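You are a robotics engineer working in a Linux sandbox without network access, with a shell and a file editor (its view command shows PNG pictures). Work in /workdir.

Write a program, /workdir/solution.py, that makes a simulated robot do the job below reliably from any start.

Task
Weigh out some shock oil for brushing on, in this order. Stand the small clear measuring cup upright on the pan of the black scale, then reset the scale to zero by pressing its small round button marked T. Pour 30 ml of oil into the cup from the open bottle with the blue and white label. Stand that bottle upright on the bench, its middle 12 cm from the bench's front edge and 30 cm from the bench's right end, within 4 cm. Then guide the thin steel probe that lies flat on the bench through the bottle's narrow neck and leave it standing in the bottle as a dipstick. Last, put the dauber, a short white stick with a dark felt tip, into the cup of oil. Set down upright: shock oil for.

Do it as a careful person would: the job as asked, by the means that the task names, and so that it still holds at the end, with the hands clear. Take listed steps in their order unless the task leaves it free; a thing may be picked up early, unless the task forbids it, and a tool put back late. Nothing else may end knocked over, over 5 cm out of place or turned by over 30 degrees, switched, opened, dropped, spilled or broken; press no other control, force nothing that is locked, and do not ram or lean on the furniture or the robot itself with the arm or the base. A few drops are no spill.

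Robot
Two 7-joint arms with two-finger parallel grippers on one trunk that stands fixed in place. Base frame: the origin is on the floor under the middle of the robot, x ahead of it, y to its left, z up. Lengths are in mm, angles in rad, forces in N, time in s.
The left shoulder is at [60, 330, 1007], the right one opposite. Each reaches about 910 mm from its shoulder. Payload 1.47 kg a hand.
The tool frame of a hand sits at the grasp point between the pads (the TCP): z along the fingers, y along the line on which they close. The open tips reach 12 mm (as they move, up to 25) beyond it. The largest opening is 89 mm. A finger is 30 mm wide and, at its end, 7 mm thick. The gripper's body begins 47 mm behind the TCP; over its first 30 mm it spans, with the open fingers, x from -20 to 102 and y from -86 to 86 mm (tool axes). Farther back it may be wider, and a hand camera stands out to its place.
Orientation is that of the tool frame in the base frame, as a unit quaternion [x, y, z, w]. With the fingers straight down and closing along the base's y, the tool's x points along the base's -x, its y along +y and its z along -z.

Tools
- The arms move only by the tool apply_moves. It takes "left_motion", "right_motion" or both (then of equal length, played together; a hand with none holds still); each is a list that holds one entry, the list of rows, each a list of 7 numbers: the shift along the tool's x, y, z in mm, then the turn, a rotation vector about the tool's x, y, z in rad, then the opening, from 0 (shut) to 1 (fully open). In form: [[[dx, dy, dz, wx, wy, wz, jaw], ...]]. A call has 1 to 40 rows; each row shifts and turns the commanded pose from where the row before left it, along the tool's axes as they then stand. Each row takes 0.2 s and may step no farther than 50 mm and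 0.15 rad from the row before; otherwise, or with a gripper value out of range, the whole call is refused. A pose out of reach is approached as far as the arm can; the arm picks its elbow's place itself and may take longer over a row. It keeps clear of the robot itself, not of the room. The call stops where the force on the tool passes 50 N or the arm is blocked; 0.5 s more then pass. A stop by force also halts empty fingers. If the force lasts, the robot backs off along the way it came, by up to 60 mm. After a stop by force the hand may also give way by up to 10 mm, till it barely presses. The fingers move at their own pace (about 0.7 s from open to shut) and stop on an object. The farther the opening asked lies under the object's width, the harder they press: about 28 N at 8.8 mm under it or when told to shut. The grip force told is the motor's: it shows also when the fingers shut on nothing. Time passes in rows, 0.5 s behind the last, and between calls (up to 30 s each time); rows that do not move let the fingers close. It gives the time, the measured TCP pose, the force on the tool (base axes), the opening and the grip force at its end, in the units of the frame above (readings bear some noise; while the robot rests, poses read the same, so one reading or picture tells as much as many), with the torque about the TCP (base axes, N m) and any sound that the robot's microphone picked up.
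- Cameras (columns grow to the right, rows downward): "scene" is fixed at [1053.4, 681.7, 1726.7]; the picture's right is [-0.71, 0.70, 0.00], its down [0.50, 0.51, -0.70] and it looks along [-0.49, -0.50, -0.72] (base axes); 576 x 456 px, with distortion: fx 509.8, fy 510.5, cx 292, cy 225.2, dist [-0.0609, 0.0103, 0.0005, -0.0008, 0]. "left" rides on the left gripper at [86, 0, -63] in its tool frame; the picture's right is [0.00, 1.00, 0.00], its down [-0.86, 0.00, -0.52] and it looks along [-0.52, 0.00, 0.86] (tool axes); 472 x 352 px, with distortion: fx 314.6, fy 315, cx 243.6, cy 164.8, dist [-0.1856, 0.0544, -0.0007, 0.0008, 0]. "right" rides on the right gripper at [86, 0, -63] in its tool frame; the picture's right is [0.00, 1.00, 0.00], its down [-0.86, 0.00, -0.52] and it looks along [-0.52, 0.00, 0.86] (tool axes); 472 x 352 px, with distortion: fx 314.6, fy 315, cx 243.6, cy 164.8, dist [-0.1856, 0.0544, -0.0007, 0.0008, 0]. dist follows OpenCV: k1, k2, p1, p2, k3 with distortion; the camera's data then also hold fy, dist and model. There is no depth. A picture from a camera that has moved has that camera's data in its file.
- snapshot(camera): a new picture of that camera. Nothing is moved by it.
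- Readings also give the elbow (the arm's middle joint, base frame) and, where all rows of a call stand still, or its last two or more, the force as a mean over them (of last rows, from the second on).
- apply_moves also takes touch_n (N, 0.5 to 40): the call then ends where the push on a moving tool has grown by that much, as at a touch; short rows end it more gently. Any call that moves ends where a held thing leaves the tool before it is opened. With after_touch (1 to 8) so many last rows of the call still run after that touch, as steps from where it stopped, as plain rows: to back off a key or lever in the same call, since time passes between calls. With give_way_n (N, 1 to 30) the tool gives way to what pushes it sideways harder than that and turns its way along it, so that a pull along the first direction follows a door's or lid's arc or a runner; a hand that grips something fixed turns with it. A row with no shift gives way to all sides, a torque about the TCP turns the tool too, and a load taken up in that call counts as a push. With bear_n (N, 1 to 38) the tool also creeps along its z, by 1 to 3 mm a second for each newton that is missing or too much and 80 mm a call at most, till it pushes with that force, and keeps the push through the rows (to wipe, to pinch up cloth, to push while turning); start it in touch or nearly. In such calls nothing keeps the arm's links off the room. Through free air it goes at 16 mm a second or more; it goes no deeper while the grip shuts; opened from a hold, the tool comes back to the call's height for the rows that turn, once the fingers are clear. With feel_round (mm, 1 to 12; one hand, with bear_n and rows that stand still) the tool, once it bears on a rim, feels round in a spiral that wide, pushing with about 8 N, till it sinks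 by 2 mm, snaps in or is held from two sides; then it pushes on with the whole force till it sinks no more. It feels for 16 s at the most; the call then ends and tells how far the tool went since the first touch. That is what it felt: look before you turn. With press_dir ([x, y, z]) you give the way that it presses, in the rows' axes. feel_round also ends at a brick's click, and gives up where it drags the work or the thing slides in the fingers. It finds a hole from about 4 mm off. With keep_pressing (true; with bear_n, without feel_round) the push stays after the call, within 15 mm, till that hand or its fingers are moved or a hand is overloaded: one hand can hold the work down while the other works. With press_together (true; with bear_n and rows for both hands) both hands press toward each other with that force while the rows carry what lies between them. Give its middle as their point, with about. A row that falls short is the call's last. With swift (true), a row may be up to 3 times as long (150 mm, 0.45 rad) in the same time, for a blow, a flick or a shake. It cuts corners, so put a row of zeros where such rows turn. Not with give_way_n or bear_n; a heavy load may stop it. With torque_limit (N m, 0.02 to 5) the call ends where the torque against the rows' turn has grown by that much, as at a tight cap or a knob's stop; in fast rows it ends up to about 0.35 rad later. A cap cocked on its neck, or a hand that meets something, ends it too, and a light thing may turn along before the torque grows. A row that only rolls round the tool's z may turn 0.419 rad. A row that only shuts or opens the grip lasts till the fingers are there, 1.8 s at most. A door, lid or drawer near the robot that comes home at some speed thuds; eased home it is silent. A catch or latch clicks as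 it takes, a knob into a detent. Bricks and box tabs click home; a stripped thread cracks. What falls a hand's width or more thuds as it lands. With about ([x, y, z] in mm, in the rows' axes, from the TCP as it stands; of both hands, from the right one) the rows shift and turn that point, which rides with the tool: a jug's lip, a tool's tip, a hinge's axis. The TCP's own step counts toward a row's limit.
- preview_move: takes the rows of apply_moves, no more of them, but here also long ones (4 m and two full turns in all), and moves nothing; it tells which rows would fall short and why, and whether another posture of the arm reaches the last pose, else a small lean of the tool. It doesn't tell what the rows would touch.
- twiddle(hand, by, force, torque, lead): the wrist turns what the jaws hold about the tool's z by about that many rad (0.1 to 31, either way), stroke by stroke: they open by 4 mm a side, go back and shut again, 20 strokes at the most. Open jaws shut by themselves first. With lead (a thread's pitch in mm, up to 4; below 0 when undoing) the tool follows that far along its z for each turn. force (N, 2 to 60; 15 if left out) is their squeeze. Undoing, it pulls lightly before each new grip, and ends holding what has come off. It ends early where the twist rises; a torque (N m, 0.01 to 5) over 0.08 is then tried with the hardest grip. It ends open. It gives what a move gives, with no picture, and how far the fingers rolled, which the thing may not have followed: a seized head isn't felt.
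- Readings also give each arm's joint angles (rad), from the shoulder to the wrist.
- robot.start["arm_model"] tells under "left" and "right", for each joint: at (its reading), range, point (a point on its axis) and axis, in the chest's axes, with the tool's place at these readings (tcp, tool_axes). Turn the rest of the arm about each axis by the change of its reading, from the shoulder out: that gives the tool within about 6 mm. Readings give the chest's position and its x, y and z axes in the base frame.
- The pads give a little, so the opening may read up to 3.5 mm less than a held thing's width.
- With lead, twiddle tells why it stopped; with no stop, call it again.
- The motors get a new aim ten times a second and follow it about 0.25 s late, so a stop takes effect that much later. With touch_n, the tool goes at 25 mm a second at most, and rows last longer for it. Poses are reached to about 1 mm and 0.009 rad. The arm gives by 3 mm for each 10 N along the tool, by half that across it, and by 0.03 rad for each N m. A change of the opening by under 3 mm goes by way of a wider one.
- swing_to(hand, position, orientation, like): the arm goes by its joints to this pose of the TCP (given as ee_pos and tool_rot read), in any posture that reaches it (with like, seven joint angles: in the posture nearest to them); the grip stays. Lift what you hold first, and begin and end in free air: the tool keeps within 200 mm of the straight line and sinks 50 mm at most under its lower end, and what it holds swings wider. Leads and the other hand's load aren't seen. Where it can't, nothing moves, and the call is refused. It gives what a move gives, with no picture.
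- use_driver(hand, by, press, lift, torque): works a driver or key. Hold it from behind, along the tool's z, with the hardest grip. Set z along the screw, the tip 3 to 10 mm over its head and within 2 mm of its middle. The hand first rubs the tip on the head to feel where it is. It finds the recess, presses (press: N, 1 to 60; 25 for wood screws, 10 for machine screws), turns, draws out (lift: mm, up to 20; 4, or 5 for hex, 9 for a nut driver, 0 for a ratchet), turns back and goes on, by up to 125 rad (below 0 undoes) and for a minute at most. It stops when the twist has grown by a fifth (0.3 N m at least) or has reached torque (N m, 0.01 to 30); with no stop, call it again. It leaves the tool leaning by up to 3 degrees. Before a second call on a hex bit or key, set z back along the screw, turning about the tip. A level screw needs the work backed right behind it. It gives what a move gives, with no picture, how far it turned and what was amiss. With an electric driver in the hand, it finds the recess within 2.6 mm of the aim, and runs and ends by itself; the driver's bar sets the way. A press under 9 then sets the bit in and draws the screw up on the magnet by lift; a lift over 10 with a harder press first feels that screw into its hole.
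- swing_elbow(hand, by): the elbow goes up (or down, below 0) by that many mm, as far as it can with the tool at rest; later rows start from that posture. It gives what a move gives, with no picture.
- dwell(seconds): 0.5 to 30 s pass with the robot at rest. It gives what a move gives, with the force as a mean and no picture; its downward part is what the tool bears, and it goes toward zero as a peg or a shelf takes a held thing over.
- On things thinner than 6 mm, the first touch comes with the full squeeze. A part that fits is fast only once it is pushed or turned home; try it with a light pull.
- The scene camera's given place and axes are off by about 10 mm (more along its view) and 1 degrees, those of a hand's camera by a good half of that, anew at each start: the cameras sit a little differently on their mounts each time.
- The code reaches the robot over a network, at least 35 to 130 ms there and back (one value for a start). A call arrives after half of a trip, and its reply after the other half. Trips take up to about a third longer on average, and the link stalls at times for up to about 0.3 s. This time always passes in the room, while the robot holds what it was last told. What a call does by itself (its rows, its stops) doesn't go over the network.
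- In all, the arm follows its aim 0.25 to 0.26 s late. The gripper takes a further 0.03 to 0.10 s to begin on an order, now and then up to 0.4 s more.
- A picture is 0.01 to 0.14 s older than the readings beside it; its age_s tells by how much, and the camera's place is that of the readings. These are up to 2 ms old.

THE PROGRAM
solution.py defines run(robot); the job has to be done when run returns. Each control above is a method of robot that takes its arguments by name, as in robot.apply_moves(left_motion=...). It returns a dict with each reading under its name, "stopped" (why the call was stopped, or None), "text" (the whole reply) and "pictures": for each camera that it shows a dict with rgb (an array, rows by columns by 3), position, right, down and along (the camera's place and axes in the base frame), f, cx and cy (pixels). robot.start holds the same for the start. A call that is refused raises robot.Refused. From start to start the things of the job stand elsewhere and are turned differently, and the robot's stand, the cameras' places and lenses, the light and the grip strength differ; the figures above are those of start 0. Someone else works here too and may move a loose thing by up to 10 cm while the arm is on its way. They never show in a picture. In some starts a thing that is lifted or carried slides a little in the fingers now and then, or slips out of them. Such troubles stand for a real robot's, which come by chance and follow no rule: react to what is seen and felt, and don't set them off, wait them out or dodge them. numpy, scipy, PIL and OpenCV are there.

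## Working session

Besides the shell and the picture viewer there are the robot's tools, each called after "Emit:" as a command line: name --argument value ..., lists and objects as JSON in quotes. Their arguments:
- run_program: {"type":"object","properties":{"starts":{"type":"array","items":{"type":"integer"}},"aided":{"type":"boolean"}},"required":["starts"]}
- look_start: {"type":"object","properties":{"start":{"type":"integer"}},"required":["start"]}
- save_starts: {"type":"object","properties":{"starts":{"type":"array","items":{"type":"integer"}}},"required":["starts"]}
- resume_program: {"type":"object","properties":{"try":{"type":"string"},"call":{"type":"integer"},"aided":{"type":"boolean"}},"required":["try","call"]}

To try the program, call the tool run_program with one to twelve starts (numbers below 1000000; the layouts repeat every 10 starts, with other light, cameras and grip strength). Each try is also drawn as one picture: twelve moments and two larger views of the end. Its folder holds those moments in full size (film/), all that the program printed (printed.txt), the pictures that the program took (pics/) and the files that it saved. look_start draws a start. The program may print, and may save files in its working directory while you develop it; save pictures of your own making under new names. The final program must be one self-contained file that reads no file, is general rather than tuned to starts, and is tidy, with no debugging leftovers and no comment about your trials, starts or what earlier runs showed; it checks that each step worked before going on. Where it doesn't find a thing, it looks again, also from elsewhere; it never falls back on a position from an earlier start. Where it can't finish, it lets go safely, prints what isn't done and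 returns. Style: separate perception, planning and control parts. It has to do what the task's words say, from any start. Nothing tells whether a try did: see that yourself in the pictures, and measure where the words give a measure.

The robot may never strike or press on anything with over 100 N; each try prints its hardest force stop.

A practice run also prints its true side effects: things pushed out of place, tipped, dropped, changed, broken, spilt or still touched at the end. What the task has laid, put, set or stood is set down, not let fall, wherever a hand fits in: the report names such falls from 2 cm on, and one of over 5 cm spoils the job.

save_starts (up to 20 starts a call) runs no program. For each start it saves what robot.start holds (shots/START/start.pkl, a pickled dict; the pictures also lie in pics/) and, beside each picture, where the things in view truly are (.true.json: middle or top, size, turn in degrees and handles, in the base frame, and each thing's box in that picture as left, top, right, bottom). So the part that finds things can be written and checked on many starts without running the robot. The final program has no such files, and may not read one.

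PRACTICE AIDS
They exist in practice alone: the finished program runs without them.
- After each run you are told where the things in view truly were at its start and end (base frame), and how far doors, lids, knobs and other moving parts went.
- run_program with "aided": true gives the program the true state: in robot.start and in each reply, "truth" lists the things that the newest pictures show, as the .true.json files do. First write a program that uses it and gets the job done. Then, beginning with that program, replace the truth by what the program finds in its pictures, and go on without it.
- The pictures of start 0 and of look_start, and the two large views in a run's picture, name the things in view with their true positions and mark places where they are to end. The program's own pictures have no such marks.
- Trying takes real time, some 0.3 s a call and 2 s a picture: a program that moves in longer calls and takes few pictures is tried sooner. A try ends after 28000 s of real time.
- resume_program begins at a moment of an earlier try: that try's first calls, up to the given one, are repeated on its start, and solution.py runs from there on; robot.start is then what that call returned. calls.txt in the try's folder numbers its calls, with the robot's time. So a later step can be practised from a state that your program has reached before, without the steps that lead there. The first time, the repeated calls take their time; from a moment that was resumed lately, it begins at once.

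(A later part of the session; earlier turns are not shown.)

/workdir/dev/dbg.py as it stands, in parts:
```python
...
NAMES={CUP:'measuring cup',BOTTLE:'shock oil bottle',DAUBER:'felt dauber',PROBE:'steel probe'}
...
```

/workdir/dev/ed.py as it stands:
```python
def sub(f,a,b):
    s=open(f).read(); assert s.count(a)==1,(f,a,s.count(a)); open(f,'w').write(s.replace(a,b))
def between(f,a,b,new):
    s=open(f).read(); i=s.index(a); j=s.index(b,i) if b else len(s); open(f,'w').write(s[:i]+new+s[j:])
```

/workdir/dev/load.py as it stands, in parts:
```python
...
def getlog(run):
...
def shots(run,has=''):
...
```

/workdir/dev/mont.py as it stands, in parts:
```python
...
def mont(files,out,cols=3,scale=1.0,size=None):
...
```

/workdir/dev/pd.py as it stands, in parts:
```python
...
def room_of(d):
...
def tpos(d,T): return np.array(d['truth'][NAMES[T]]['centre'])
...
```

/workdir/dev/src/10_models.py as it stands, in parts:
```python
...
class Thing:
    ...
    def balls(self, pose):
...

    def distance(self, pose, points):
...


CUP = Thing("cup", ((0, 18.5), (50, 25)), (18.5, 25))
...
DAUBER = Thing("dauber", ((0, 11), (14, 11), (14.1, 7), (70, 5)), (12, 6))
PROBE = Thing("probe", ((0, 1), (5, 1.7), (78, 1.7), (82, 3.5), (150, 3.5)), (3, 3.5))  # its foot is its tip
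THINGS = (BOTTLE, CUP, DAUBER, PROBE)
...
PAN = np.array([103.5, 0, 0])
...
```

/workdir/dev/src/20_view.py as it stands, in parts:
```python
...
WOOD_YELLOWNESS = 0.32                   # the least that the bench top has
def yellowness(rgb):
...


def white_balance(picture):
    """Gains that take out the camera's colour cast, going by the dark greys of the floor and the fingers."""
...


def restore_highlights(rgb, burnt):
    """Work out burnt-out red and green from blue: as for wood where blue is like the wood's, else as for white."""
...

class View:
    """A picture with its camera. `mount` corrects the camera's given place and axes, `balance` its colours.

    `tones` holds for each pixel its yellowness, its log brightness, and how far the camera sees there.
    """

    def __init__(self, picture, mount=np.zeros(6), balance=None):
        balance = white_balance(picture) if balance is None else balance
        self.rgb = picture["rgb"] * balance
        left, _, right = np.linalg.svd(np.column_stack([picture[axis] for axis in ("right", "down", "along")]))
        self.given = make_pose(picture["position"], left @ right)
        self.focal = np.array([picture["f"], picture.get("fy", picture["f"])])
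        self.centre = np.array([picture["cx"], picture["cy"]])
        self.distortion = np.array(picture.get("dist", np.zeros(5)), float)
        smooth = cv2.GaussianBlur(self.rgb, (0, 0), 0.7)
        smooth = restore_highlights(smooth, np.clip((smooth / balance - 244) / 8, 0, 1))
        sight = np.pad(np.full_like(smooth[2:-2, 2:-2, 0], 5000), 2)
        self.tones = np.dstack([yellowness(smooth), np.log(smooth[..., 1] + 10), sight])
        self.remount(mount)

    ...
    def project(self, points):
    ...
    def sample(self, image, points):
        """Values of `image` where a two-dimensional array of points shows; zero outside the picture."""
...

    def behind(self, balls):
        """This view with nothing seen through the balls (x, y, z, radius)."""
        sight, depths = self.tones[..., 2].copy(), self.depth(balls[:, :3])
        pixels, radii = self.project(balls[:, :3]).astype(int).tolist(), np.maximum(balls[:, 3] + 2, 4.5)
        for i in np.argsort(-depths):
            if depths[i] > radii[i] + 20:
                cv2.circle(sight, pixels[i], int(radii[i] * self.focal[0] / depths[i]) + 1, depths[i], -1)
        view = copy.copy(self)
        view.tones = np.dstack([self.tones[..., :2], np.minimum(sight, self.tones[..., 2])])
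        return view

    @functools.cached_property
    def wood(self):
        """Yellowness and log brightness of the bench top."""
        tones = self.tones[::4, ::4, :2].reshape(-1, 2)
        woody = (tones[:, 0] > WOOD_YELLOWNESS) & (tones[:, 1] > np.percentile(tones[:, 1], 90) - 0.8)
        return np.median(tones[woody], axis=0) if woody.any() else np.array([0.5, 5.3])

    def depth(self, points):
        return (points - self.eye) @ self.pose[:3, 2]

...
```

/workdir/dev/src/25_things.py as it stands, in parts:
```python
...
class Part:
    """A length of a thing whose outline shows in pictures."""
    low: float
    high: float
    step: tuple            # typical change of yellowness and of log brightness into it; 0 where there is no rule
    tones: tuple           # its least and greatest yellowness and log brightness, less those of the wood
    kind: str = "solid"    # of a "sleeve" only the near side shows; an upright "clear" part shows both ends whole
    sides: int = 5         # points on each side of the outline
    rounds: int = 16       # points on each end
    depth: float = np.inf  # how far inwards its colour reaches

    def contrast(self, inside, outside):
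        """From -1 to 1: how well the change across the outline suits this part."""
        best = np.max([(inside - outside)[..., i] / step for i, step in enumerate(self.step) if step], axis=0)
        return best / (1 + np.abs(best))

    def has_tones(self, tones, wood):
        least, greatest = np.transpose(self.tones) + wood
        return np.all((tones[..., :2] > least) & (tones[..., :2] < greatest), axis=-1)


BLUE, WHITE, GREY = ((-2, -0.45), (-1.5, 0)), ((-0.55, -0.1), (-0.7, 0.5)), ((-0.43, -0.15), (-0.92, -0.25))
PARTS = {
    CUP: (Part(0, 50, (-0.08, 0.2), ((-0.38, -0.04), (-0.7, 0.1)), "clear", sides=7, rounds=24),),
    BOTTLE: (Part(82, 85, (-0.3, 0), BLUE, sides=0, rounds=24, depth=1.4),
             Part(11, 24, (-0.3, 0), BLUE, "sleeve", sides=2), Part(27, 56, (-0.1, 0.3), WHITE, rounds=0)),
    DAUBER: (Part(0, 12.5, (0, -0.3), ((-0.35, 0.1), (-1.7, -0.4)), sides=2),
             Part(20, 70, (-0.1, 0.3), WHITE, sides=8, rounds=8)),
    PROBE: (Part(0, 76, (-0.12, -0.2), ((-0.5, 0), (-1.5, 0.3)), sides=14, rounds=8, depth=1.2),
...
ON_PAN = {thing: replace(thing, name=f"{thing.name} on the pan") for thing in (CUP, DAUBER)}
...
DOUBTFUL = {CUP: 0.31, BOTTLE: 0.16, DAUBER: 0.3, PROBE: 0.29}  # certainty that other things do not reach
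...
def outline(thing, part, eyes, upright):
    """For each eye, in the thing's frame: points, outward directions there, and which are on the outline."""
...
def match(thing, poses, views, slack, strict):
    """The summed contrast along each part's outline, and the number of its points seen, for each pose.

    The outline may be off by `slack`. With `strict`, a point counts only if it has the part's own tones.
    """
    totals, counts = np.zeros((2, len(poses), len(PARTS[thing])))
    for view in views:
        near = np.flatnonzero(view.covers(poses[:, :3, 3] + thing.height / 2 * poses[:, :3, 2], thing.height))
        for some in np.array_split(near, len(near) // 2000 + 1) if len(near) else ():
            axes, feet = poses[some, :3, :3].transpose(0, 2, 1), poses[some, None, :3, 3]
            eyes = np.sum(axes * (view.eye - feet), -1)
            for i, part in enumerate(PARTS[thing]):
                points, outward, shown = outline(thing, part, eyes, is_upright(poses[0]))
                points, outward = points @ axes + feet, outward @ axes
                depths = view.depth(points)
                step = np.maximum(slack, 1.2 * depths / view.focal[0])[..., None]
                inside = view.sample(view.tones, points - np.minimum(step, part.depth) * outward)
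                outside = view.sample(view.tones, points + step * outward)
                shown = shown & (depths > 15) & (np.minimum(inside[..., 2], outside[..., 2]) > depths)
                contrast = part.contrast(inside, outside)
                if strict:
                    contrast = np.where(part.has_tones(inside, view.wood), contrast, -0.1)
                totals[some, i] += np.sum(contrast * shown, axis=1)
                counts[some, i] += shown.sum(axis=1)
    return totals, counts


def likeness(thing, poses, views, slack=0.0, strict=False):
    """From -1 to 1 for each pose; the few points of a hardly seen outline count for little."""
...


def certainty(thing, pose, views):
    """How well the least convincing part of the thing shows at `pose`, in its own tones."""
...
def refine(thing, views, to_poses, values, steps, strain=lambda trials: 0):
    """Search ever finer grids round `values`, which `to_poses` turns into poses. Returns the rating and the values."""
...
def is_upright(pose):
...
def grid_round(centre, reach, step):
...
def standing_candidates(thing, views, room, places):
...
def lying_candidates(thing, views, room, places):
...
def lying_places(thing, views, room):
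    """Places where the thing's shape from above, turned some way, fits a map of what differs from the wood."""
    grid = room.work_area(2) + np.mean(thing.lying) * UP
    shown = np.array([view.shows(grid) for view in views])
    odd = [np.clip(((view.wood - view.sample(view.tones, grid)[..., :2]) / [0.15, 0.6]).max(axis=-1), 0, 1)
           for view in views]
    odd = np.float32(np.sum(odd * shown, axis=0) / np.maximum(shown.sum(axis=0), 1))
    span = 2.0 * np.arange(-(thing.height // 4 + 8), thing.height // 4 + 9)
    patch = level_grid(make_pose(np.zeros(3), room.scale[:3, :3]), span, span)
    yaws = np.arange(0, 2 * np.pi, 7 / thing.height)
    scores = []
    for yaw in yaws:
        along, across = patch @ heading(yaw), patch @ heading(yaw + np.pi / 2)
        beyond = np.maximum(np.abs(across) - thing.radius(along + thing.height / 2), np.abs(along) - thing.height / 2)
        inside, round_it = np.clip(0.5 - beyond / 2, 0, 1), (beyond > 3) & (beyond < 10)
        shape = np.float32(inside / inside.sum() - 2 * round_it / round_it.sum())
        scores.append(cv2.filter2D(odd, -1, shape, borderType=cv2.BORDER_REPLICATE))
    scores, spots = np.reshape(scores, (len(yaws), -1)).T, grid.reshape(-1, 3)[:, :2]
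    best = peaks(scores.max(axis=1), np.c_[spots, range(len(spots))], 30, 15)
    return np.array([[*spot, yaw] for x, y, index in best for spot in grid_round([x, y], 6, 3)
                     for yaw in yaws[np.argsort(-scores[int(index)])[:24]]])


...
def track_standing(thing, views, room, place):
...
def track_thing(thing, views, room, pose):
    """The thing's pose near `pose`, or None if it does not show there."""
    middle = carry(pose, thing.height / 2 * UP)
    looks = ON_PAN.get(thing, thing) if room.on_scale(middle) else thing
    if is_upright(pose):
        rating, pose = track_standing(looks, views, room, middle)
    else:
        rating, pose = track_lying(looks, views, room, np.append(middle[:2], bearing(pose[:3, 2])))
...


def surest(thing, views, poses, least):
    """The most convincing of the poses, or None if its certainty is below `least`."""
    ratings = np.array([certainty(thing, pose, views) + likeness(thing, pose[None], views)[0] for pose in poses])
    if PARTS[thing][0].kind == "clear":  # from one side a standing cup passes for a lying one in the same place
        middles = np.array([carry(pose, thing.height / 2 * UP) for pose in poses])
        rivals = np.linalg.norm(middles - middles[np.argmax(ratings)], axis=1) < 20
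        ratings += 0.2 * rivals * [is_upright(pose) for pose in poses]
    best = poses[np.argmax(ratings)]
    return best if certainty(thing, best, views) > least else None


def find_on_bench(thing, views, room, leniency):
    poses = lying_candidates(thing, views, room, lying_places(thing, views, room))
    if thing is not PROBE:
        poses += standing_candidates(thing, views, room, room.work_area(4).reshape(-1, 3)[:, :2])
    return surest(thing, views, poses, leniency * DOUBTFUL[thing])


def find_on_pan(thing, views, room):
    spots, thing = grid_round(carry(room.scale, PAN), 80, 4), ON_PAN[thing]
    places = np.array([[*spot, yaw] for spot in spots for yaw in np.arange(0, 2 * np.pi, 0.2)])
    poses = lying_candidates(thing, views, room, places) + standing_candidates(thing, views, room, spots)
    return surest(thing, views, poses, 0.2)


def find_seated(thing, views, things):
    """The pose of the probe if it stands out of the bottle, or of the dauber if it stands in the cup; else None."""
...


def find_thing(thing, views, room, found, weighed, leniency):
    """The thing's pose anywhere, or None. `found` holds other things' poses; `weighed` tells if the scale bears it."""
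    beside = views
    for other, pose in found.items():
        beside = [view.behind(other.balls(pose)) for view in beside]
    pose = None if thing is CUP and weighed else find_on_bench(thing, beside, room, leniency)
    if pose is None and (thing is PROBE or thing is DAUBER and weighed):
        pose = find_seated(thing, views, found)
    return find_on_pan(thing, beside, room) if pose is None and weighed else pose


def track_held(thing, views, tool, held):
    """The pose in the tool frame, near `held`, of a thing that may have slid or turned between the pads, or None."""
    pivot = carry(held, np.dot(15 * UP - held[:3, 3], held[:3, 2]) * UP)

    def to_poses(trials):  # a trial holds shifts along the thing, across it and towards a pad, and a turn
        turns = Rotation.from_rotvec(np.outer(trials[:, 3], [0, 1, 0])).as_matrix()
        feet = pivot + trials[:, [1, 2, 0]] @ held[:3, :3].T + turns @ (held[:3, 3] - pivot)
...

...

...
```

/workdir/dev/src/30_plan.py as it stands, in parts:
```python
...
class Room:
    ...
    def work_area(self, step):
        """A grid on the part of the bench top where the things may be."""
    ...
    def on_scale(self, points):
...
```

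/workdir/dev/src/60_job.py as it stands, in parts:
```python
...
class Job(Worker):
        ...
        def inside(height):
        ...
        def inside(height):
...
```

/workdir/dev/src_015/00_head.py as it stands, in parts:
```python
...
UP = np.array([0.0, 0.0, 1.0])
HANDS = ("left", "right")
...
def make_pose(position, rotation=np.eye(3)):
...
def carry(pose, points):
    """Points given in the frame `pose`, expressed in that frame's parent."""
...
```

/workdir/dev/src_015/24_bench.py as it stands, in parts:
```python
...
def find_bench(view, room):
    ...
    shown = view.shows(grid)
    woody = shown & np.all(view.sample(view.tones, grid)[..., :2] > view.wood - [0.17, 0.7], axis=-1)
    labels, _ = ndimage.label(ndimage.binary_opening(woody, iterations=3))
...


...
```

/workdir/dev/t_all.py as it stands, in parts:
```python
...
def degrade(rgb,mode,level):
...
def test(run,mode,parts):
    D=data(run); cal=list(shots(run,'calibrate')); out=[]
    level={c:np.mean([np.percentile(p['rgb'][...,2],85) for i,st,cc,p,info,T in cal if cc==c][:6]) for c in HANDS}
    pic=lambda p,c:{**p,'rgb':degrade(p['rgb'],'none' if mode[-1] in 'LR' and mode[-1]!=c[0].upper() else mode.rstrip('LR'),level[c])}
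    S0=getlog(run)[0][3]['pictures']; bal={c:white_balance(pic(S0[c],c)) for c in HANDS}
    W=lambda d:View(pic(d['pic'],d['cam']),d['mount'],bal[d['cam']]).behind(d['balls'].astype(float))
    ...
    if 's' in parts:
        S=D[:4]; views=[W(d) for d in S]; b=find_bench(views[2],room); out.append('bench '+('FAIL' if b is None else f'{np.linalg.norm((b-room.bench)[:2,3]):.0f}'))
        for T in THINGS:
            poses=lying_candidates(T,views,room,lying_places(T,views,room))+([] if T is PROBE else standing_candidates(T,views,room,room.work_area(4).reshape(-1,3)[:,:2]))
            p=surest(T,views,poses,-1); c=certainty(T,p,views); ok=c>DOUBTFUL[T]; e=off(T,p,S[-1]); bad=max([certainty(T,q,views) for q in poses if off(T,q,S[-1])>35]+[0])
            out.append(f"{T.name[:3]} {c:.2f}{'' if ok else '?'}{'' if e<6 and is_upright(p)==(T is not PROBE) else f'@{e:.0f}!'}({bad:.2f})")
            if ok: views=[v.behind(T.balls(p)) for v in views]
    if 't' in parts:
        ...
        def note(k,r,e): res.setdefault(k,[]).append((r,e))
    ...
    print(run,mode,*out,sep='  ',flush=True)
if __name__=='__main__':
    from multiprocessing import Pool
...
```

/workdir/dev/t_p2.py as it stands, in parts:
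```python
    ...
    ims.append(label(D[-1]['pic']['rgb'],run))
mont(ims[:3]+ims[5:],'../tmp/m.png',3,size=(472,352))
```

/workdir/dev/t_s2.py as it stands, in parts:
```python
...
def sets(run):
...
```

View /workdir/tmp/m.png

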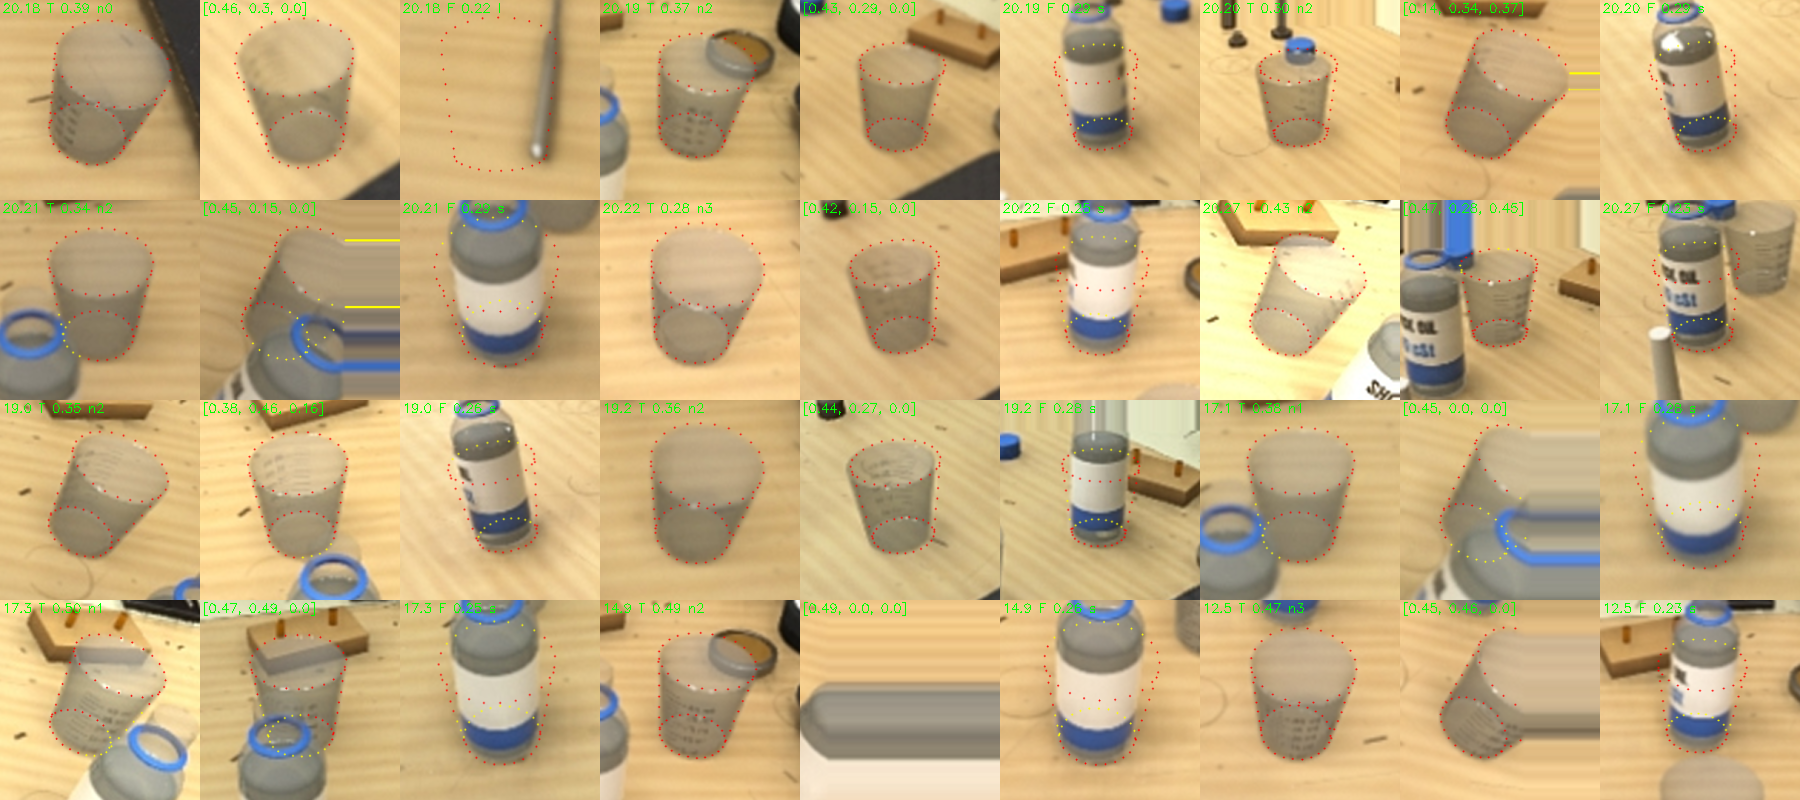

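```bash
cd /workdir/dev; grep -n "wood" src/*.py | grep -v "^src/20_view"; python - <<'EOF'
from ed import *
f='src/20_view.py'
sub(f,'''class View:
    """A picture with its camera. `mount` corrects the camera's given place and axes, `balance` its colours.

    `tones` holds for each pixel its yellowness, its log brightness, and how far the camera sees there.
    """
''','''def wood_tones(tones):
    """Yellowness and log brightness of the bench top: as they are on the whole, and as they are round each pixel."""
    coarse = tones[4::8, 4::8]
    woody = (coarse[..., :1] > WOOD_YELLOWNESS) & (coarse[..., 1:] > np.percentile(coarse[..., 1], 90) - 0.8)
    local = usual = np.median(coarse[woody[..., 0]], axis=0) if woody.any() else np.float32([0.5, 5.3])
    for limits in ([0.15, 0.6], [0.06, 0.3]):
        weights = np.float32(woody & np.all(np.abs(coarse - local) < limits, axis=-1, keepdims=True))
        sums = cv2.GaussianBlur(np.dstack([weights * (coarse - usual), weights]), (0, 0), 5)
        local = usual + sums[..., :2] / (sums[..., 2:] + 0.02)
    return usual, cv2.resize(local, tones.shape[1::-1])


class View:
    """A picture with its camera. `mount` corrects the camera's given place and axes, `balance` its colours.

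    `tones` holds for each pixel its yellowness and its log brightness, less those of the wood round it,
    and how far the camera sees there.
    """
''')
sub(f,'''        sight = np.pad(np.full_like(smooth[2:-2, 2:-2, 0], 5000), 2)
        self.tones = np.dstack([yellowness(smooth), np.log(smooth[..., 1] + 10), sight])
''','''        tones = np.dstack([yellowness(smooth), np.log(smooth[..., 1] + 10)])
        self.wood, local_wood = wood_tones(tones)
        self.tones = np.dstack([tones - local_wood, np.pad(np.full_like(tones[2:-2, 2:-2, 0], 5000), 2)])
''')
between(f,'    @functools.cached_property\n    def wood','    def depth(','')
f='src/25_things.py'
sub(f,'''    def has_tones(self, tones, wood):
        least, greatest = np.transpose(self.tones) + wood
''','''    def has_tones(self, tones):
        least, greatest = np.transpose(self.tones)
''')
sub(f,'part.has_tones(inside, view.wood)','part.has_tones(inside)')
sub(f,'''    odd = [np.clip(((view.wood - view.sample(view.tones, grid)[..., :2]) / [0.15, 0.6]).max(axis=-1), 0, 1)
           for view in views]
''','''    odd = [np.clip((view.sample(view.tones, grid)[..., :2] / [-0.15, -0.6]).max(axis=-1), 0, 1) for view in views]
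''')
sub('src/24_bench.py','> view.wood - [0.17, 0.7]','> [-0.17, -0.7]')
between(f,'def surest(','def find_seated','''def surest(thing, views, poses, least):
    """The most convincing of the poses, or None if its certainty is below `least`."""
    ratings = np.array([certainty(thing, pose, views) + likeness(thing, pose[None], views)[0] for pose in poses])
    if PARTS[thing][0].kind == "clear":  # from one side a standing cup passes for a lying one in the same place
        middles = np.array([thing.middle(pose) for pose in poses])
        rivals = np.linalg.norm(middles - middles[np.argmax(ratings)], axis=1) < 20
        ratings += 0.2 * rivals * [is_upright(pose) for pose in poses]
    best = poses[np.argmax(ratings)]
    return best if certainty(thing, best, views) > least else None


def bench_candidates(thing, views, room):
    poses = lying_candidates(thing, views, room, lying_places(thing, views, room))
    if thing is not PROBE:
        poses += standing_candidates(thing, views, room, room.work_area(4).reshape(-1, 3)[:, :2])
    return poses


def pan_candidates(thing, views, room):
    spots = grid_round(carry(room.scale, PAN), 80, 4)
    places = np.array([[*spot, yaw] for spot in spots for yaw in np.arange(0, 2 * np.pi, 0.2)])
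    return lying_candidates(thing, views, room, places) + standing_candidates(thing, views, room, spots)


''')
between(f,'def find_thing(','def track_held','''def find_thing(thing, views, room, found, weighed, leniency):
    """The thing's pose anywhere, or None. `found` holds other things' poses; `weighed` tells if the scale bears it."""
    def search(looks, candidates, least):
        poses = [pose for pose in candidates(looks, beside, room)
                 if all(other.distance(place, thing.middle(pose)[None]) > 0 for other, place in found.items())]
        return surest(looks, beside, poses, least) if poses else None

    beside = views
    for other, place in found.items():
        beside = [view.behind(other.balls(place)) for view in beside]
    pose = None if thing is CUP and weighed else search(thing, bench_candidates, leniency * DOUBTFUL[thing])
    if pose is None and (thing is PROBE or thing is DAUBER and weighed):
        pose = find_seated(thing, views, found)
    return search(ON_PAN[thing], pan_candidates, 0.2) if pose is None and weighed else pose


''')
sub(f,'middle = carry(pose, thing.height / 2 * UP)','middle = thing.middle(pose)')
sub('src/10_models.py','''    @functools.cache
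    def skin''','''    def middle(self, pose):
        return carry(pose, self.height / 2 * UP)

    @functools.cache
    def skin''')
sub('t_all.py',"""            poses=lying_candidates(T,views,room,lying_places(T,views,room))+([] if T is PROBE else standing_candidates(T,views,room,room.work_area(4).reshape(-1,3)[:,:2]))
""","""            poses=[p for p in bench_candidates(T,views,room) if all(o.distance(q,T.middle(p)[None])>0 for o,q in found.items())]
""")
sub('t_all.py',"        for T in THINGS:\n","        found={}\n        for T in THINGS:\n")
sub('t_all.py',"if ok: views=[v.behind(T.balls(p)) for v in views]","if ok: views=[v.behind(T.balls(p)) for v in views]; found[T]=p")
sub('t_all.py',"S=D[:4];","S=[d for d in D[:4] if d['st'].startswith('survey')];")
EOF
export OMP_NUM_THREADS=1 OPENBLAS_NUM_THREADS=1; time python t_all.py s none 20.18 20.19 20.20 20.21 20.22 20.27 19.0 19.2 17.1 17.3 14.9 12.5 12.7 12.4 14.6 12.16;  python t_all.py s bright,burntL 20.18 20.21 20.20 20.19
```

```text
src/22_scale.py:42:    levels = np.minimum(np.exp(view.wood[1]) * np.array([0.45, 0.62, 0.8]), 235)
src/24_bench.py:11:    woody = shown & np.all(view.sample(view.tones, grid)[..., :2] > view.wood - [0.17, 0.7], axis=-1)
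src/24_bench.py:12:    labels, _ = ndimage.label(ndimage.binary_opening(woody, iterations=3))
src/25_things.py:12:    tones: tuple           # its least and greatest yellowness and log brightness, less those of the wood
src/25_things.py:23:    def has_tones(self, tones, wood):
src/25_things.py:24:        least, greatest = np.transpose(self.tones) + wood
src/25_things.py:96:                    contrast = np.where(part.has_tones(inside, view.wood), contrast, -0.1)
src/25_things.py:174:    """Places where the thing's shape from above, turned some way, fits a map of what differs from the wood."""
src/25_things.py:177:    odd = [np.clip(((view.wood - view.sample(view.tones, grid)[..., :2]) / [0.15, 0.6]).max(axis=-1), 0, 1)
20.19  none  bench 8  bot 0.40(0.00)  cup 0.41(0.22)  dau 0.37(0.18)  pro 0.41(0.24)
20.18  none  bench 5  bot 0.45(0.00)  cup 0.40(0.20)  dau 0.30?(0.15)  pro 0.41(0.00)
20.21  none  bench 3  bot 0.38(0.00)  cup 0.44(0.25)  dau 0.48(0.22)  pro 0.40(0.14)
20.20  none  bench 7  bot 0.36(0.11)  cup 0.36(0.23)  dau 0.36(0.18)  pro 0.39(0.26)
20.27  none  bench 4  bot 0.31(0.00)  cup 0.44(0.19)  dau 0.36(0.17)  pro 0.39(0.00)
20.22  none  bench 4  bot 0.42(0.00)  cup 0.29?(0.16)  dau 0.37(0.20)  pro 0.39(0.00)
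19.2  none  bench 5  bot 0.42(0.00)  cup 0.35(0.27)  dau 0.44(0.17)  pro 0.41(0.00)
19.0  none  bench 8  bot 0.35(0.00)  cup 0.39(0.24)  dau 0.35(0.14)  pro 0.39(0.27)
17.1  none  bench 5  bot 0.37(0.00)  cup 0.47(0.21)  dau 0.47(0.21)  pro 0.38(0.00)
17.3  none  bench 2  bot 0.43(0.00)  cup 0.52(0.19)  dau 0.41(0.19)  pro 0.37(0.21)
12.5  none  bench 6  bot 0.45(0.00)  cup 0.47(0.17)  dau 0.45(0.24)  pro 0.38(0.00)
14.9  none  bench 9  bot 0.45(0.00)  cup 0.49(0.28)  dau 0.20?@515!(0.20)  pro 0.43(0.00)
12.7  none  bench 5  bot 0.44(0.03)  cup 0.51(0.14)  dau 0.40(0.40)  pro 0.42(0.00)
12.4  none  bench 8  bot 0.42(0.03)  cup 0.52(0.21)  dau 0.39(0.36)  pro 0.43(0.00)
14.6  none  bench 5  bot 0.45(0.00)  cup 0.49(0.24)  dau 0.43(0.22)  pro 0.44(0.00)
12.16  none  bench 5  bot 0.45(0.00)  cup 0.47(0.21)  dau 0.47(0.24)  pro 0.38(0.24)
20.18  bright  bench 4  bot 0.45(0.00)  cup 0.33(0.24)  dau 0.35(0.18)  pro 0.37(0.22)
20.21  bright  bench 3  bot 0.38(0.00)  cup 0.39(0.24)  dau 0.45(0.18)  pro 0.37(0.00)
20.20  bright  bench 6  bot 0.18(0.08)  cup 0.39(0.33)  dau 0.42(0.11)  pro 0.39(0.24)
20.19  bright  bench 8  bot 0.20(0.00)  cup 0.37(0.22)  dau 0.27?(0.17)  pro 0.38(0.23)
20.18  burntL  bench 5  bot 0.21(0.00)  cup 0.32(0.17)  dau 0.12?(0.17)  pro 0.41(0.00)
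20.21  burntL  bench 3  bot 0.11?(0.00)  cup 0.12?@457!(0.19)  dau 0.07?(0.15)  pro 0.40(0.14)
20.19  burntL  bench 8  bot 0.12?(0.00)  cup 0.35(0.17)  dau 0.12?(0.11)  pro 0.41(0.24)
20.20  burntL  bench 7  bot 0.16(0.11)  cup 0.23?(0.19)  dau 0.29?(0.10)  pro 0.39(0.26)
real	3m47.483s
user	7m9.102s
sys	0m12.732s
```

```bash
cd /workdir/dev; cat > t_cup.py <<'EOF'
from t_all import *
from t_s2 import sets
from multiprocessing import Pool
def crop(v,p,T,txt,z=4,h=40):
    c=v.project(T.middle(p)); im=cv2.resize(np.clip(v.rgb,0,255).astype(np.uint8)[...,::-1],None,fx=z,fy=z,interpolation=cv2.INTER_CUBIC); note=[]
    for part in PARTS[T]:
        pts,o,s=outline(T,part,carry(np.linalg.inv(p),v.eye)[None],is_upright(p)); P=carry(p,pts[0]); o=o[0]@p[:3,:3].T; step=np.maximum(2,1.2*v.depth(P)/v.focal[0])[:,None]
        I=P-np.minimum(step,part.depth)*o; ins=v.sample(v.tones,I[None])[0]; out=v.sample(v.tones,(P+step*o)[None])[0]; sh=s[0]&(np.minimum(ins[:,2],out[:,2])>v.depth(P)); ok=part.has_tones(ins); con=part.contrast(ins,out)
        for q,a,k in zip(v.project(I[sh]),ok[sh],con[sh]): cv2.circle(im,(int((q[0]+.5)*z),int((q[1]+.5)*z)),2,(0,0,255) if not a else (0,255,0) if k>0.2 else (255,0,0),-1)
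        if sh.any(): note.append(f'{np.median(ins[sh,:2],axis=0)} o{np.median(out[sh,:2],axis=0)}')
    im=cv2.getRectSubPix(im,(2*h*z,2*h*z),tuple(map(float,(c+.5)*z)))
    for i,t in enumerate([txt]+note): cv2.putText(im,t,(2,14+15*i),0,0.5,(0,0,0),3); cv2.putText(im,t,(2,14+15*i),0,0.5,(0,255,255),1)
    return im
def one(a):
    run,nm,kind,mode=a.split(':'); T=TH[nm]; S=sets(run)[0]; room=room_of(S[0]); tp=tpos(S[-1],T); cal=list(shots(run,'calibrate'))
    level={c:np.mean([np.percentile(p['rgb'][...,2],85) for i,st,cc,p,info,_ in cal if cc==c][:6]) for c in HANDS}
    pic=lambda p,c:{**p,'rgb':degrade(p['rgb'],mode,level[c])}; S0=getlog(run)[0][3]['pictures']; bal={c:white_balance(pic(S0[c],c)) for c in HANDS}
    views=[View(pic(d['pic'],d['cam']),d['mount'],bal[d['cam']]).behind(d['balls'].astype(float)) for d in S]
    for O in THINGS[:THINGS.index(T)]:
        if O is not PROBE: views=[v.behind(O.balls(make_pose([*tpos(S[-1],O)[:2],room.top]))) for v in views]
    if kind=='T': p=track_standing(T,views,room,tp)[1]
    else: p=max([p for p in bench_candidates(T,views,room) if np.linalg.norm(T.middle(p)-tp)>35],key=lambda p:certainty(T,p,views))
    vs=sorted(views,key=lambda v:-match(T,p[None],[v],2,True)[1].sum())
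    return [crop(v,p,T,f'{a} {certainty(T,p,views):.2f} {certainty(T,p,[v]):.2f} {"s" if is_upright(p) else "l"}') for v in vs[:2]]
if __name__=='__main__':
    with Pool(2) as P: ims=sum(P.map(one,sys.argv[1:]),[])
    mont(ims,'../tmp/m.png',6,size=(320,320))
EOF
export OMP_NUM_THREADS=1 OPENBLAS_NUM_THREADS=1; python t_cup.py 20.22:cup:T:none 12.7:dauber:F:none 12.4:dauber:F:none 20.18:dauber:T:none 20.20:bottle:T:bright 20.19:dauber:T:bright 20.21:cup:T:burnt 20.21:dauber:T:burnt 20.21:bottle:T:burnt
```

```text
(no output)
```

View /workdir/tmp/m.png

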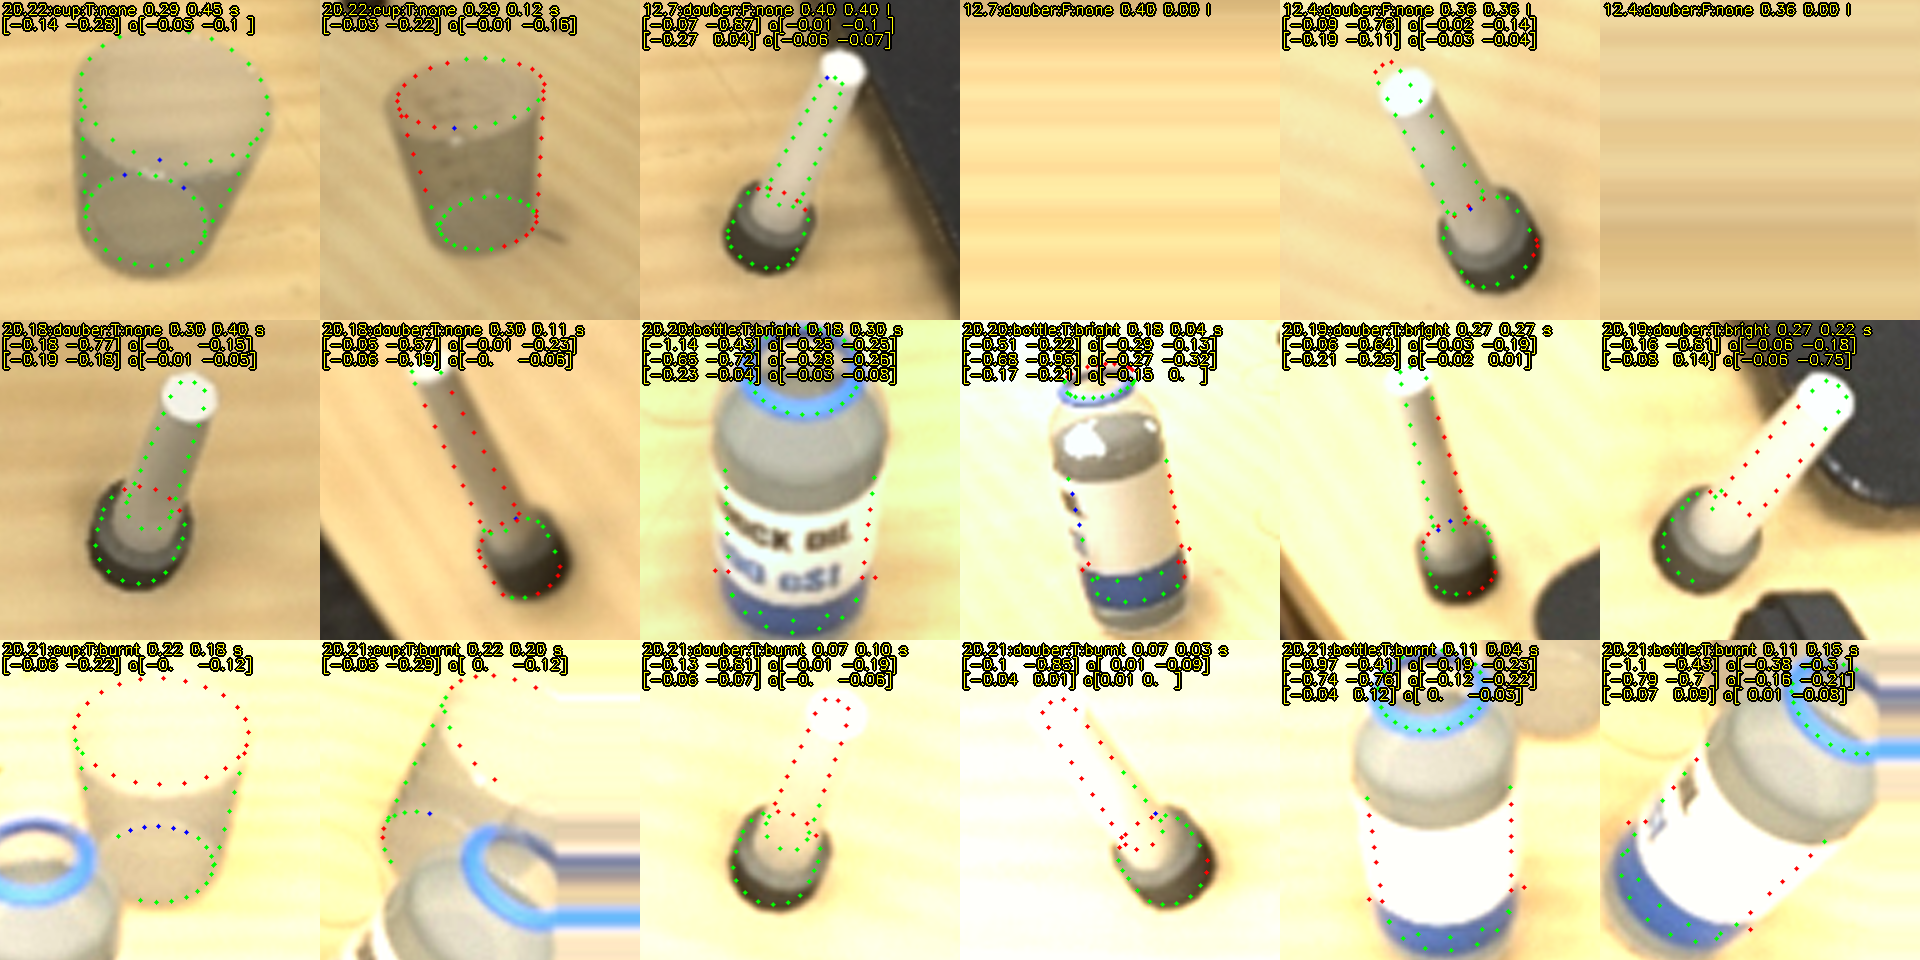

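```bash
cd /workdir/dev; python - <<'EOF'
from ed import *
f='src/20_view.py'
sub(f,'''    `tones` holds for each pixel its yellowness and its log brightness, less those of the wood round it,
    and how far the camera sees there.
''','''    `tones` holds for each pixel its yellowness and its log brightness, less those of the wood round it,
    how far the camera sees there, and whether it is burnt out.
''')
sub(f,'''        smooth = restore_highlights(smooth, np.clip((smooth / balance - 244) / 8, 0, 1))
''','''        burnt = np.clip((smooth / balance - 244) / 8, 0, 1)
        smooth = restore_highlights(smooth, burnt)
''')
sub(f,'''        self.tones = np.dstack([tones - local_wood, np.pad(np.full_like(tones[2:-2, 2:-2, 0], 5000), 2)])
''','''        sight = np.pad(np.full_like(tones[2:-2, 2:-2, 0], 5000), 2)
        self.tones = np.dstack([tones - local_wood, sight, burnt[..., 1]])
''')
sub(f,'np.minimum(sight, self.tones[..., 2])])','np.minimum(sight, self.tones[..., 2]), self.tones[..., 3]])')
f='src/25_things.py'
between(f,'    low: float\n','    def contrast','''    low: float
    high: float
    step: tuple            # typical change of yellowness and of log brightness into it; 0 where there is no rule
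    tones: tuple           # its least and greatest yellowness and log brightness, less those of the wood
    kind: str = "solid"    # of a "sleeve" only the near side shows; an upright "clear" part shows both ends whole
    sides: int = 5         # points on each side of the outline
    rounds: int = 16       # points on each end
    depth: float = np.inf  # how far inwards its colour reaches
    glare: float = -0.1    # what a point counts for where the picture is burnt out

''')
sub(f,'"clear", sides=7, rounds=24),)','"clear", sides=7, rounds=24, glare=0.15),)')
sub(f,'''Part(11, 24, (-0.3, 0), BLUE, "sleeve", sides=2), Part(27, 56, (-0.1, 0.3), WHITE, rounds=0)),''','''Part(11, 24, (-0.3, 0), BLUE, "sleeve", sides=2),
             Part(27, 56, (-0.1, 0.3), WHITE, rounds=0, glare=0.4)),''')
sub(f,'WHITE, sides=8, rounds=8))','WHITE, sides=8, rounds=8, glare=0.35))')
sub(f,'''np.where(part.has_tones(inside), contrast, -0.1)''','''np.where(part.has_tones(inside), contrast, -0.1 + (part.glare + 0.1) * inside[..., 3])''')
between(f,'    ratings = np.array([certainty(thing, pose, views) + like','def bench_candidates','''    certainties = np.array([certainty(thing, pose, views) for pose in poses])
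    ratings = certainties + [likeness(thing, pose[None], views)[0] for pose in poses]
    best = np.argmax(ratings)
    rivals = [i for i, pose in enumerate(poses)  # from one side a standing thing passes for a lying one
              if is_upright(pose) and certainties[i] > 0.75 * certainties[best]
              and np.linalg.norm((pose - poses[best])[:2, 3]) < 40]
    best = max(rivals, key=lambda i: ratings[i], default=best)
    return poses[best] if certainties[best] > least else None


''')
EOF
cat > t_cache.py <<'EOF'
from t_all import *
from t_s2 import sets
from multiprocessing import Pool
def views_of(run,mode,k):
    S=sets(run)[k]; cal=list(shots(run,'calibrate'))
    level={c:np.mean([np.percentile(p['rgb'][...,2],85) for i,st,cc,p,info,_ in cal if cc==c][:6]) for c in HANDS}
    pic=lambda p,c:{**p,'rgb':degrade(p['rgb'],'none' if mode[-1] in 'LR' and mode[-1]!=c[0].upper() else mode.rstrip('LR'),level[c])}
    S0=getlog(run)[0][3]['pictures']; bal={c:white_balance(pic(S0[c],c)) for c in HANDS}
    return S,[dict(pic=pic(d['pic'],d['cam']),mount=d['mount'],bal=bal[d['cam']],balls=d['balls'].astype(float)) for d in S]
def mk(vs): return [View(v['pic'],v['mount'],v['bal']).behind(v['balls']) for v in vs]
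def one(a):
    run,mode,k=a.split(':'); S,vs=views_of(run,mode,int(k)); views=mk(vs); room=room_of(S[0]); out={}; found={}
    for T in THINGS:
        tp=tpos(S[-1],T); tilt=S[-1]['truth'][NAMES[T]]['tilt']
        poses=[p for p in bench_candidates(T,views,room) if all(o.distance(q,T.middle(p)[None])>0 for o,q in found.items())]
        good=[p for p in poses if np.linalg.norm(T.middle(p)-tp)<7 and is_upright(p)==(tilt<25 and T is not PROBE)]
        out[T.name]=dict(poses=poses,tp=tp,up=tilt<25 and T is not PROBE,found={o.name:q for o,q in found.items()},pan=room.on_scale(tp))
        if good or tilt<25: found[T]=good[0] if good else make_pose(tp-T.height/2*UP); views=[v.behind(T.balls(found[T])) for v in views]
    pickle.dump((vs,out),open(f'/workdir/tmp/cache/{a}.pkl','wb'))
if __name__=='__main__':
    os.makedirs('/workdir/tmp/cache',exist_ok=True)
    with Pool(2) as P: P.map(one,sys.argv[1:],chunksize=1)
EOF
cat > t_cert.py <<'EOF'
from t_cache import *
for a in sys.argv[1:]:
    if '=' in a or '(' in a: exec(a)
def ev(f):
    vs,out=pickle.load(open(f,'rb')); V0=mk(vs); res={}
    for nm,o in out.items():
        T=TH[nm]; views=V0
        if o['pan']: continue
        for n,q in o['found'].items(): views=[v.behind(TH[n].balls(q)) for v in views]
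        far=[p for p in o['poses'] if T.distance(p,o['tp'][None])[0]>25]
        p=surest(T,views,o['poses'],-1); ok=np.linalg.norm(T.middle(p)-o['tp'])<7 and is_upright(p)==o['up']
        res[nm]=(certainty(T,p,views),ok,max([certainty(T,q,views) for q in far]+[0]))
    return os.path.basename(f)[:-4],res
with Pool(2) as P: R=P.map(ev,sorted(glob.glob('/workdir/tmp/cache/*.pkl')))
for nm in ('bottle','cup','dauber','probe'):
    X=[(k,*r[nm]) for k,r in R if nm in r]
    print(nm,'med',round(np.median([x[1] for x in X if x[2]]),2),'LOW',*[f'{x[0]}={x[1]:.2f}' for x in sorted([x for x in X if x[2]],key=lambda x:x[1])[:5]],'\n    FALSE',*[f'{x[0]}={x[3]:.2f}' for x in sorted(X,key=lambda x:-x[3])[:4]],'WRONG',*[f'{x[0]}={x[1]:.2f}' for x in X if not x[2]])
EOF
export OMP_NUM_THREADS=1 OPENBLAS_NUM_THREADS=1; L=""; for r in 20.18 20.19 20.20 20.21 20.22 20.27 19.0 19.2 17.1 17.3 14.9 12.5 12.7 12.4 14.6 12.16; do L="$L $r:none:0"; done; for r in 20.18 20.19 20.20 20.21; do L="$L $r:bright:0 $r:burntL:0 $r:blur:0"; done; time python t_cache.py $L 19.2:none:1 19.2:none:2 18.0:none:1 15.12:none:1 20.22:grain:0 20.22:burntR:0;  python t_cert.py
```

```text
bottle med 0.41 LOW 18.0:none:1=0.24 20.20:bright:0=0.30 20.20:blur:0=0.30 20.20:burntL:0=0.31 20.19:burntL:0=0.32 
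    FALSE 20.20:burntL:0=0.11 20.20:none:0=0.11 20.20:bright:0=0.08 12.16:none:0=0.00 WRONG 15.12:none:1=0.00
cup med 0.41 LOW 20.21:burntL:0=0.28 20.22:none:0=0.29 20.20:burntL:0=0.30 20.22:grain:0=0.31 20.20:blur:0=0.33 
    FALSE 20.20:bright:0=0.35 20.22:burntR:0=0.32 20.19:bright:0=0.29 20.18:bright:0=0.28 WRONG 19.2:none:0=0.27
dauber med 0.37 LOW 20.18:burntL:0=0.26 20.18:none:0=0.30 20.19:burntL:0=0.30 18.0:none:1=0.32 20.20:blur:0=0.32 
    FALSE 20.19:burntL:0=0.29 20.27:none:0=0.25 20.21:bright:0=0.24 20.20:burntL:0=0.24 WRONG 14.9:none:0=0.19
probe med 0.39 LOW 20.18:blur:0=0.35 20.19:blur:0=0.35 20.20:blur:0=0.36 20.22:burntR:0=0.36 20.21:bright:0=0.37 
    FALSE 12.16:none:0=0.00 12.4:none:0=0.00 12.5:none:0=0.00 12.7:none:0=0.00 WRONG
real	7m31.940s
user	14m23.901s
sys	0m21.580s
```

```bash
cd /workdir/dev; python - <<'EOF'
from ed import *
f='src/25_things.py'
sub(f,'''    ratings = certainties + [likeness(thing, pose[None], views)[0] for pose in poses]
''','''    ratings = certainties + (certainties > least) + [likeness(thing, pose[None], views)[0] for pose in poses]
''')
sub('t_cert.py',"p=surest(T,views,o['poses'],-1);","p=surest(T,views,o['poses'],DOUBTFUL[T]*0.88); p=surest(T,views,o['poses'],-1) if p is None else p;")
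sub('t_cert.py',"    if '=' in a or '(' in a: exec(a)","""    import t_cache,t_all,pd,load,inspect
    src=open('src/25_things.py').read(); i=src.index('def match('); j=src.index('def refine(')
    x,y=a.split('=>'); src=SRC if 'SRC' in globals() else src[i:j]; assert x in src; SRC=src.replace(x,y); exec(SRC,load.__dict__); certainty=load.certainty""")
EOF
export OMP_NUM_THREADS=1 OPENBLAS_NUM_THREADS=1; for s in 2.0 3.0 4.0; do echo slack $s; python t_cert.py "views, 2.0, True=>views, $s, True" | head -6; done
```

```text
slack 2.0
bottle med 0.41 LOW 18.0:none:1=0.24 20.20:bright:0=0.30 20.20:blur:0=0.30 20.20:burntL:0=0.31 20.19:burntL:0=0.32 
    FALSE 20.20:burntL:0=0.11 20.20:none:0=0.11 20.20:bright:0=0.08 12.16:none:0=0.00 WRONG 15.12:none:1=0.00
cup med 0.41 LOW 20.21:burntL:0=0.28 20.22:none:0=0.29 20.20:burntL:0=0.30 20.22:grain:0=0.31 20.20:blur:0=0.33 
    FALSE 20.20:bright:0=0.35 20.22:burntR:0=0.32 20.19:bright:0=0.29 20.18:bright:0=0.28 WRONG
dauber med 0.37 LOW 20.18:burntL:0=0.26 20.18:none:0=0.30 20.19:burntL:0=0.30 18.0:none:1=0.32 20.20:blur:0=0.32 
    FALSE 20.19:burntL:0=0.29 20.27:none:0=0.25 20.21:bright:0=0.24 20.20:burntL:0=0.24 WRONG 14.9:none:0=0.19
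slack 3.0
bottle med 0.44 LOW 18.0:none:1=0.29 20.19:burntL:0=0.35 20.20:burntL:0=0.36 20.20:bright:0=0.36 20.20:blur:0=0.37 
    FALSE 20.20:burntL:0=0.12 20.20:none:0=0.12 20.20:bright:0=0.10 20.20:blur:0=0.07 WRONG 15.12:none:1=0.00
cup med 0.48 LOW 20.20:burntL:0=0.34 20.21:burntL:0=0.35 20.18:bright:0=0.38 20.22:none:0=0.39 20.22:grain:0=0.40 
    FALSE 20.20:bright:0=0.39 20.19:bright:0=0.35 20.18:bright:0=0.31 17.1:none:0=0.31 WRONG
dauber med 0.4 LOW 20.18:burntL:0=0.31 20.19:burntL:0=0.33 20.21:burntL:0=0.34 20.20:burntL:0=0.36 20.22:none:0=0.36 
    FALSE 20.18:burntL:0=0.32 20.19:burntL:0=0.30 12.4:none:0=0.30 20.20:burntL:0=0.29 WRONG 14.9:none:0=0.27
slack 4.0
bottle med 0.45 LOW 18.0:none:1=0.27 20.20:blur:0=0.35 20.19:burntL:0=0.36 17.1:none:0=0.36 20.20:none:0=0.38 
    FALSE 20.20:blur:0=0.08 12.16:none:0=0.00 12.4:none:0=0.00 12.5:none:0=0.00 WRONG 15.12:none:1=0.00
cup med 0.52 LOW 20.20:burntL:0=0.37 20.21:burntL:0=0.38 20.18:bright:0=0.41 20.18:burntL:0=0.43 20.22:burntR:0=0.43 
    FALSE 20.20:bright:0=0.40 20.21:bright:0=0.40 20.19:bright:0=0.38 19.0:none:0=0.36 WRONG
dauber med 0.41 LOW 12.7:none:0=0.32 20.21:burntL:0=0.35 20.18:bright:0=0.35 20.19:bright:0=0.35 20.22:burntR:0=0.36 
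    FALSE 19.0:none:0=0.38 12.7:none:0=0.35 20.18:burntL:0=0.35 20.20:burntL:0=0.34 WRONG 14.9:none:0=0.28
```

```bash
cd /workdir/dev; sed -i 's/views, 2.0, True/views, 3.0, True/' src/25_things.py; cat > t_false.py <<'EOF'
from t_cache import *
from t_cup import crop
def ev(f):
    vs,out=pickle.load(open(f,'rb')); V0=mk(vs); res=[]
    for nm in ('cup','dauber'):
        o=out[nm]; T=TH[nm]; views=V0
        if o['pan']: continue
        for n,q in o['found'].items(): views=[v.behind(TH[n].balls(q)) for v in views]
        far=[p for p in o['poses'] if T.distance(p,o['tp'][None])[0]>25]
        p=max(far,key=lambda q:certainty(T,q,views)); c=certainty(T,p,views); v=max(views,key=lambda v:match(T,p[None],[v],3,True)[0].sum())
        res.append((nm,c,crop(v,p,T,f"{os.path.basename(f)[:-6]} {c:.2f} {'s' if is_upright(p) else 'l'} n{match(T,p[None],views,3,True)[1].sum():.0f} {T.middle(p)[:2].round()}",z=3,h=50)))
    return res
with Pool(2) as P: R=sum(P.map(ev,sorted(glob.glob('/workdir/tmp/cache/*.pkl'))),[])
mont(sum([[r[2] for r in sorted([r for r in R if r[0]==nm],key=lambda r:-r[1])[:12]] for nm in ('cup','dauber')],[]),'../tmp/m.png',6,size=(300,300))
EOF
export OMP_NUM_THREADS=1 OPENBLAS_NUM_THREADS=1; python t_false.py
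```

```text
(no output)
```

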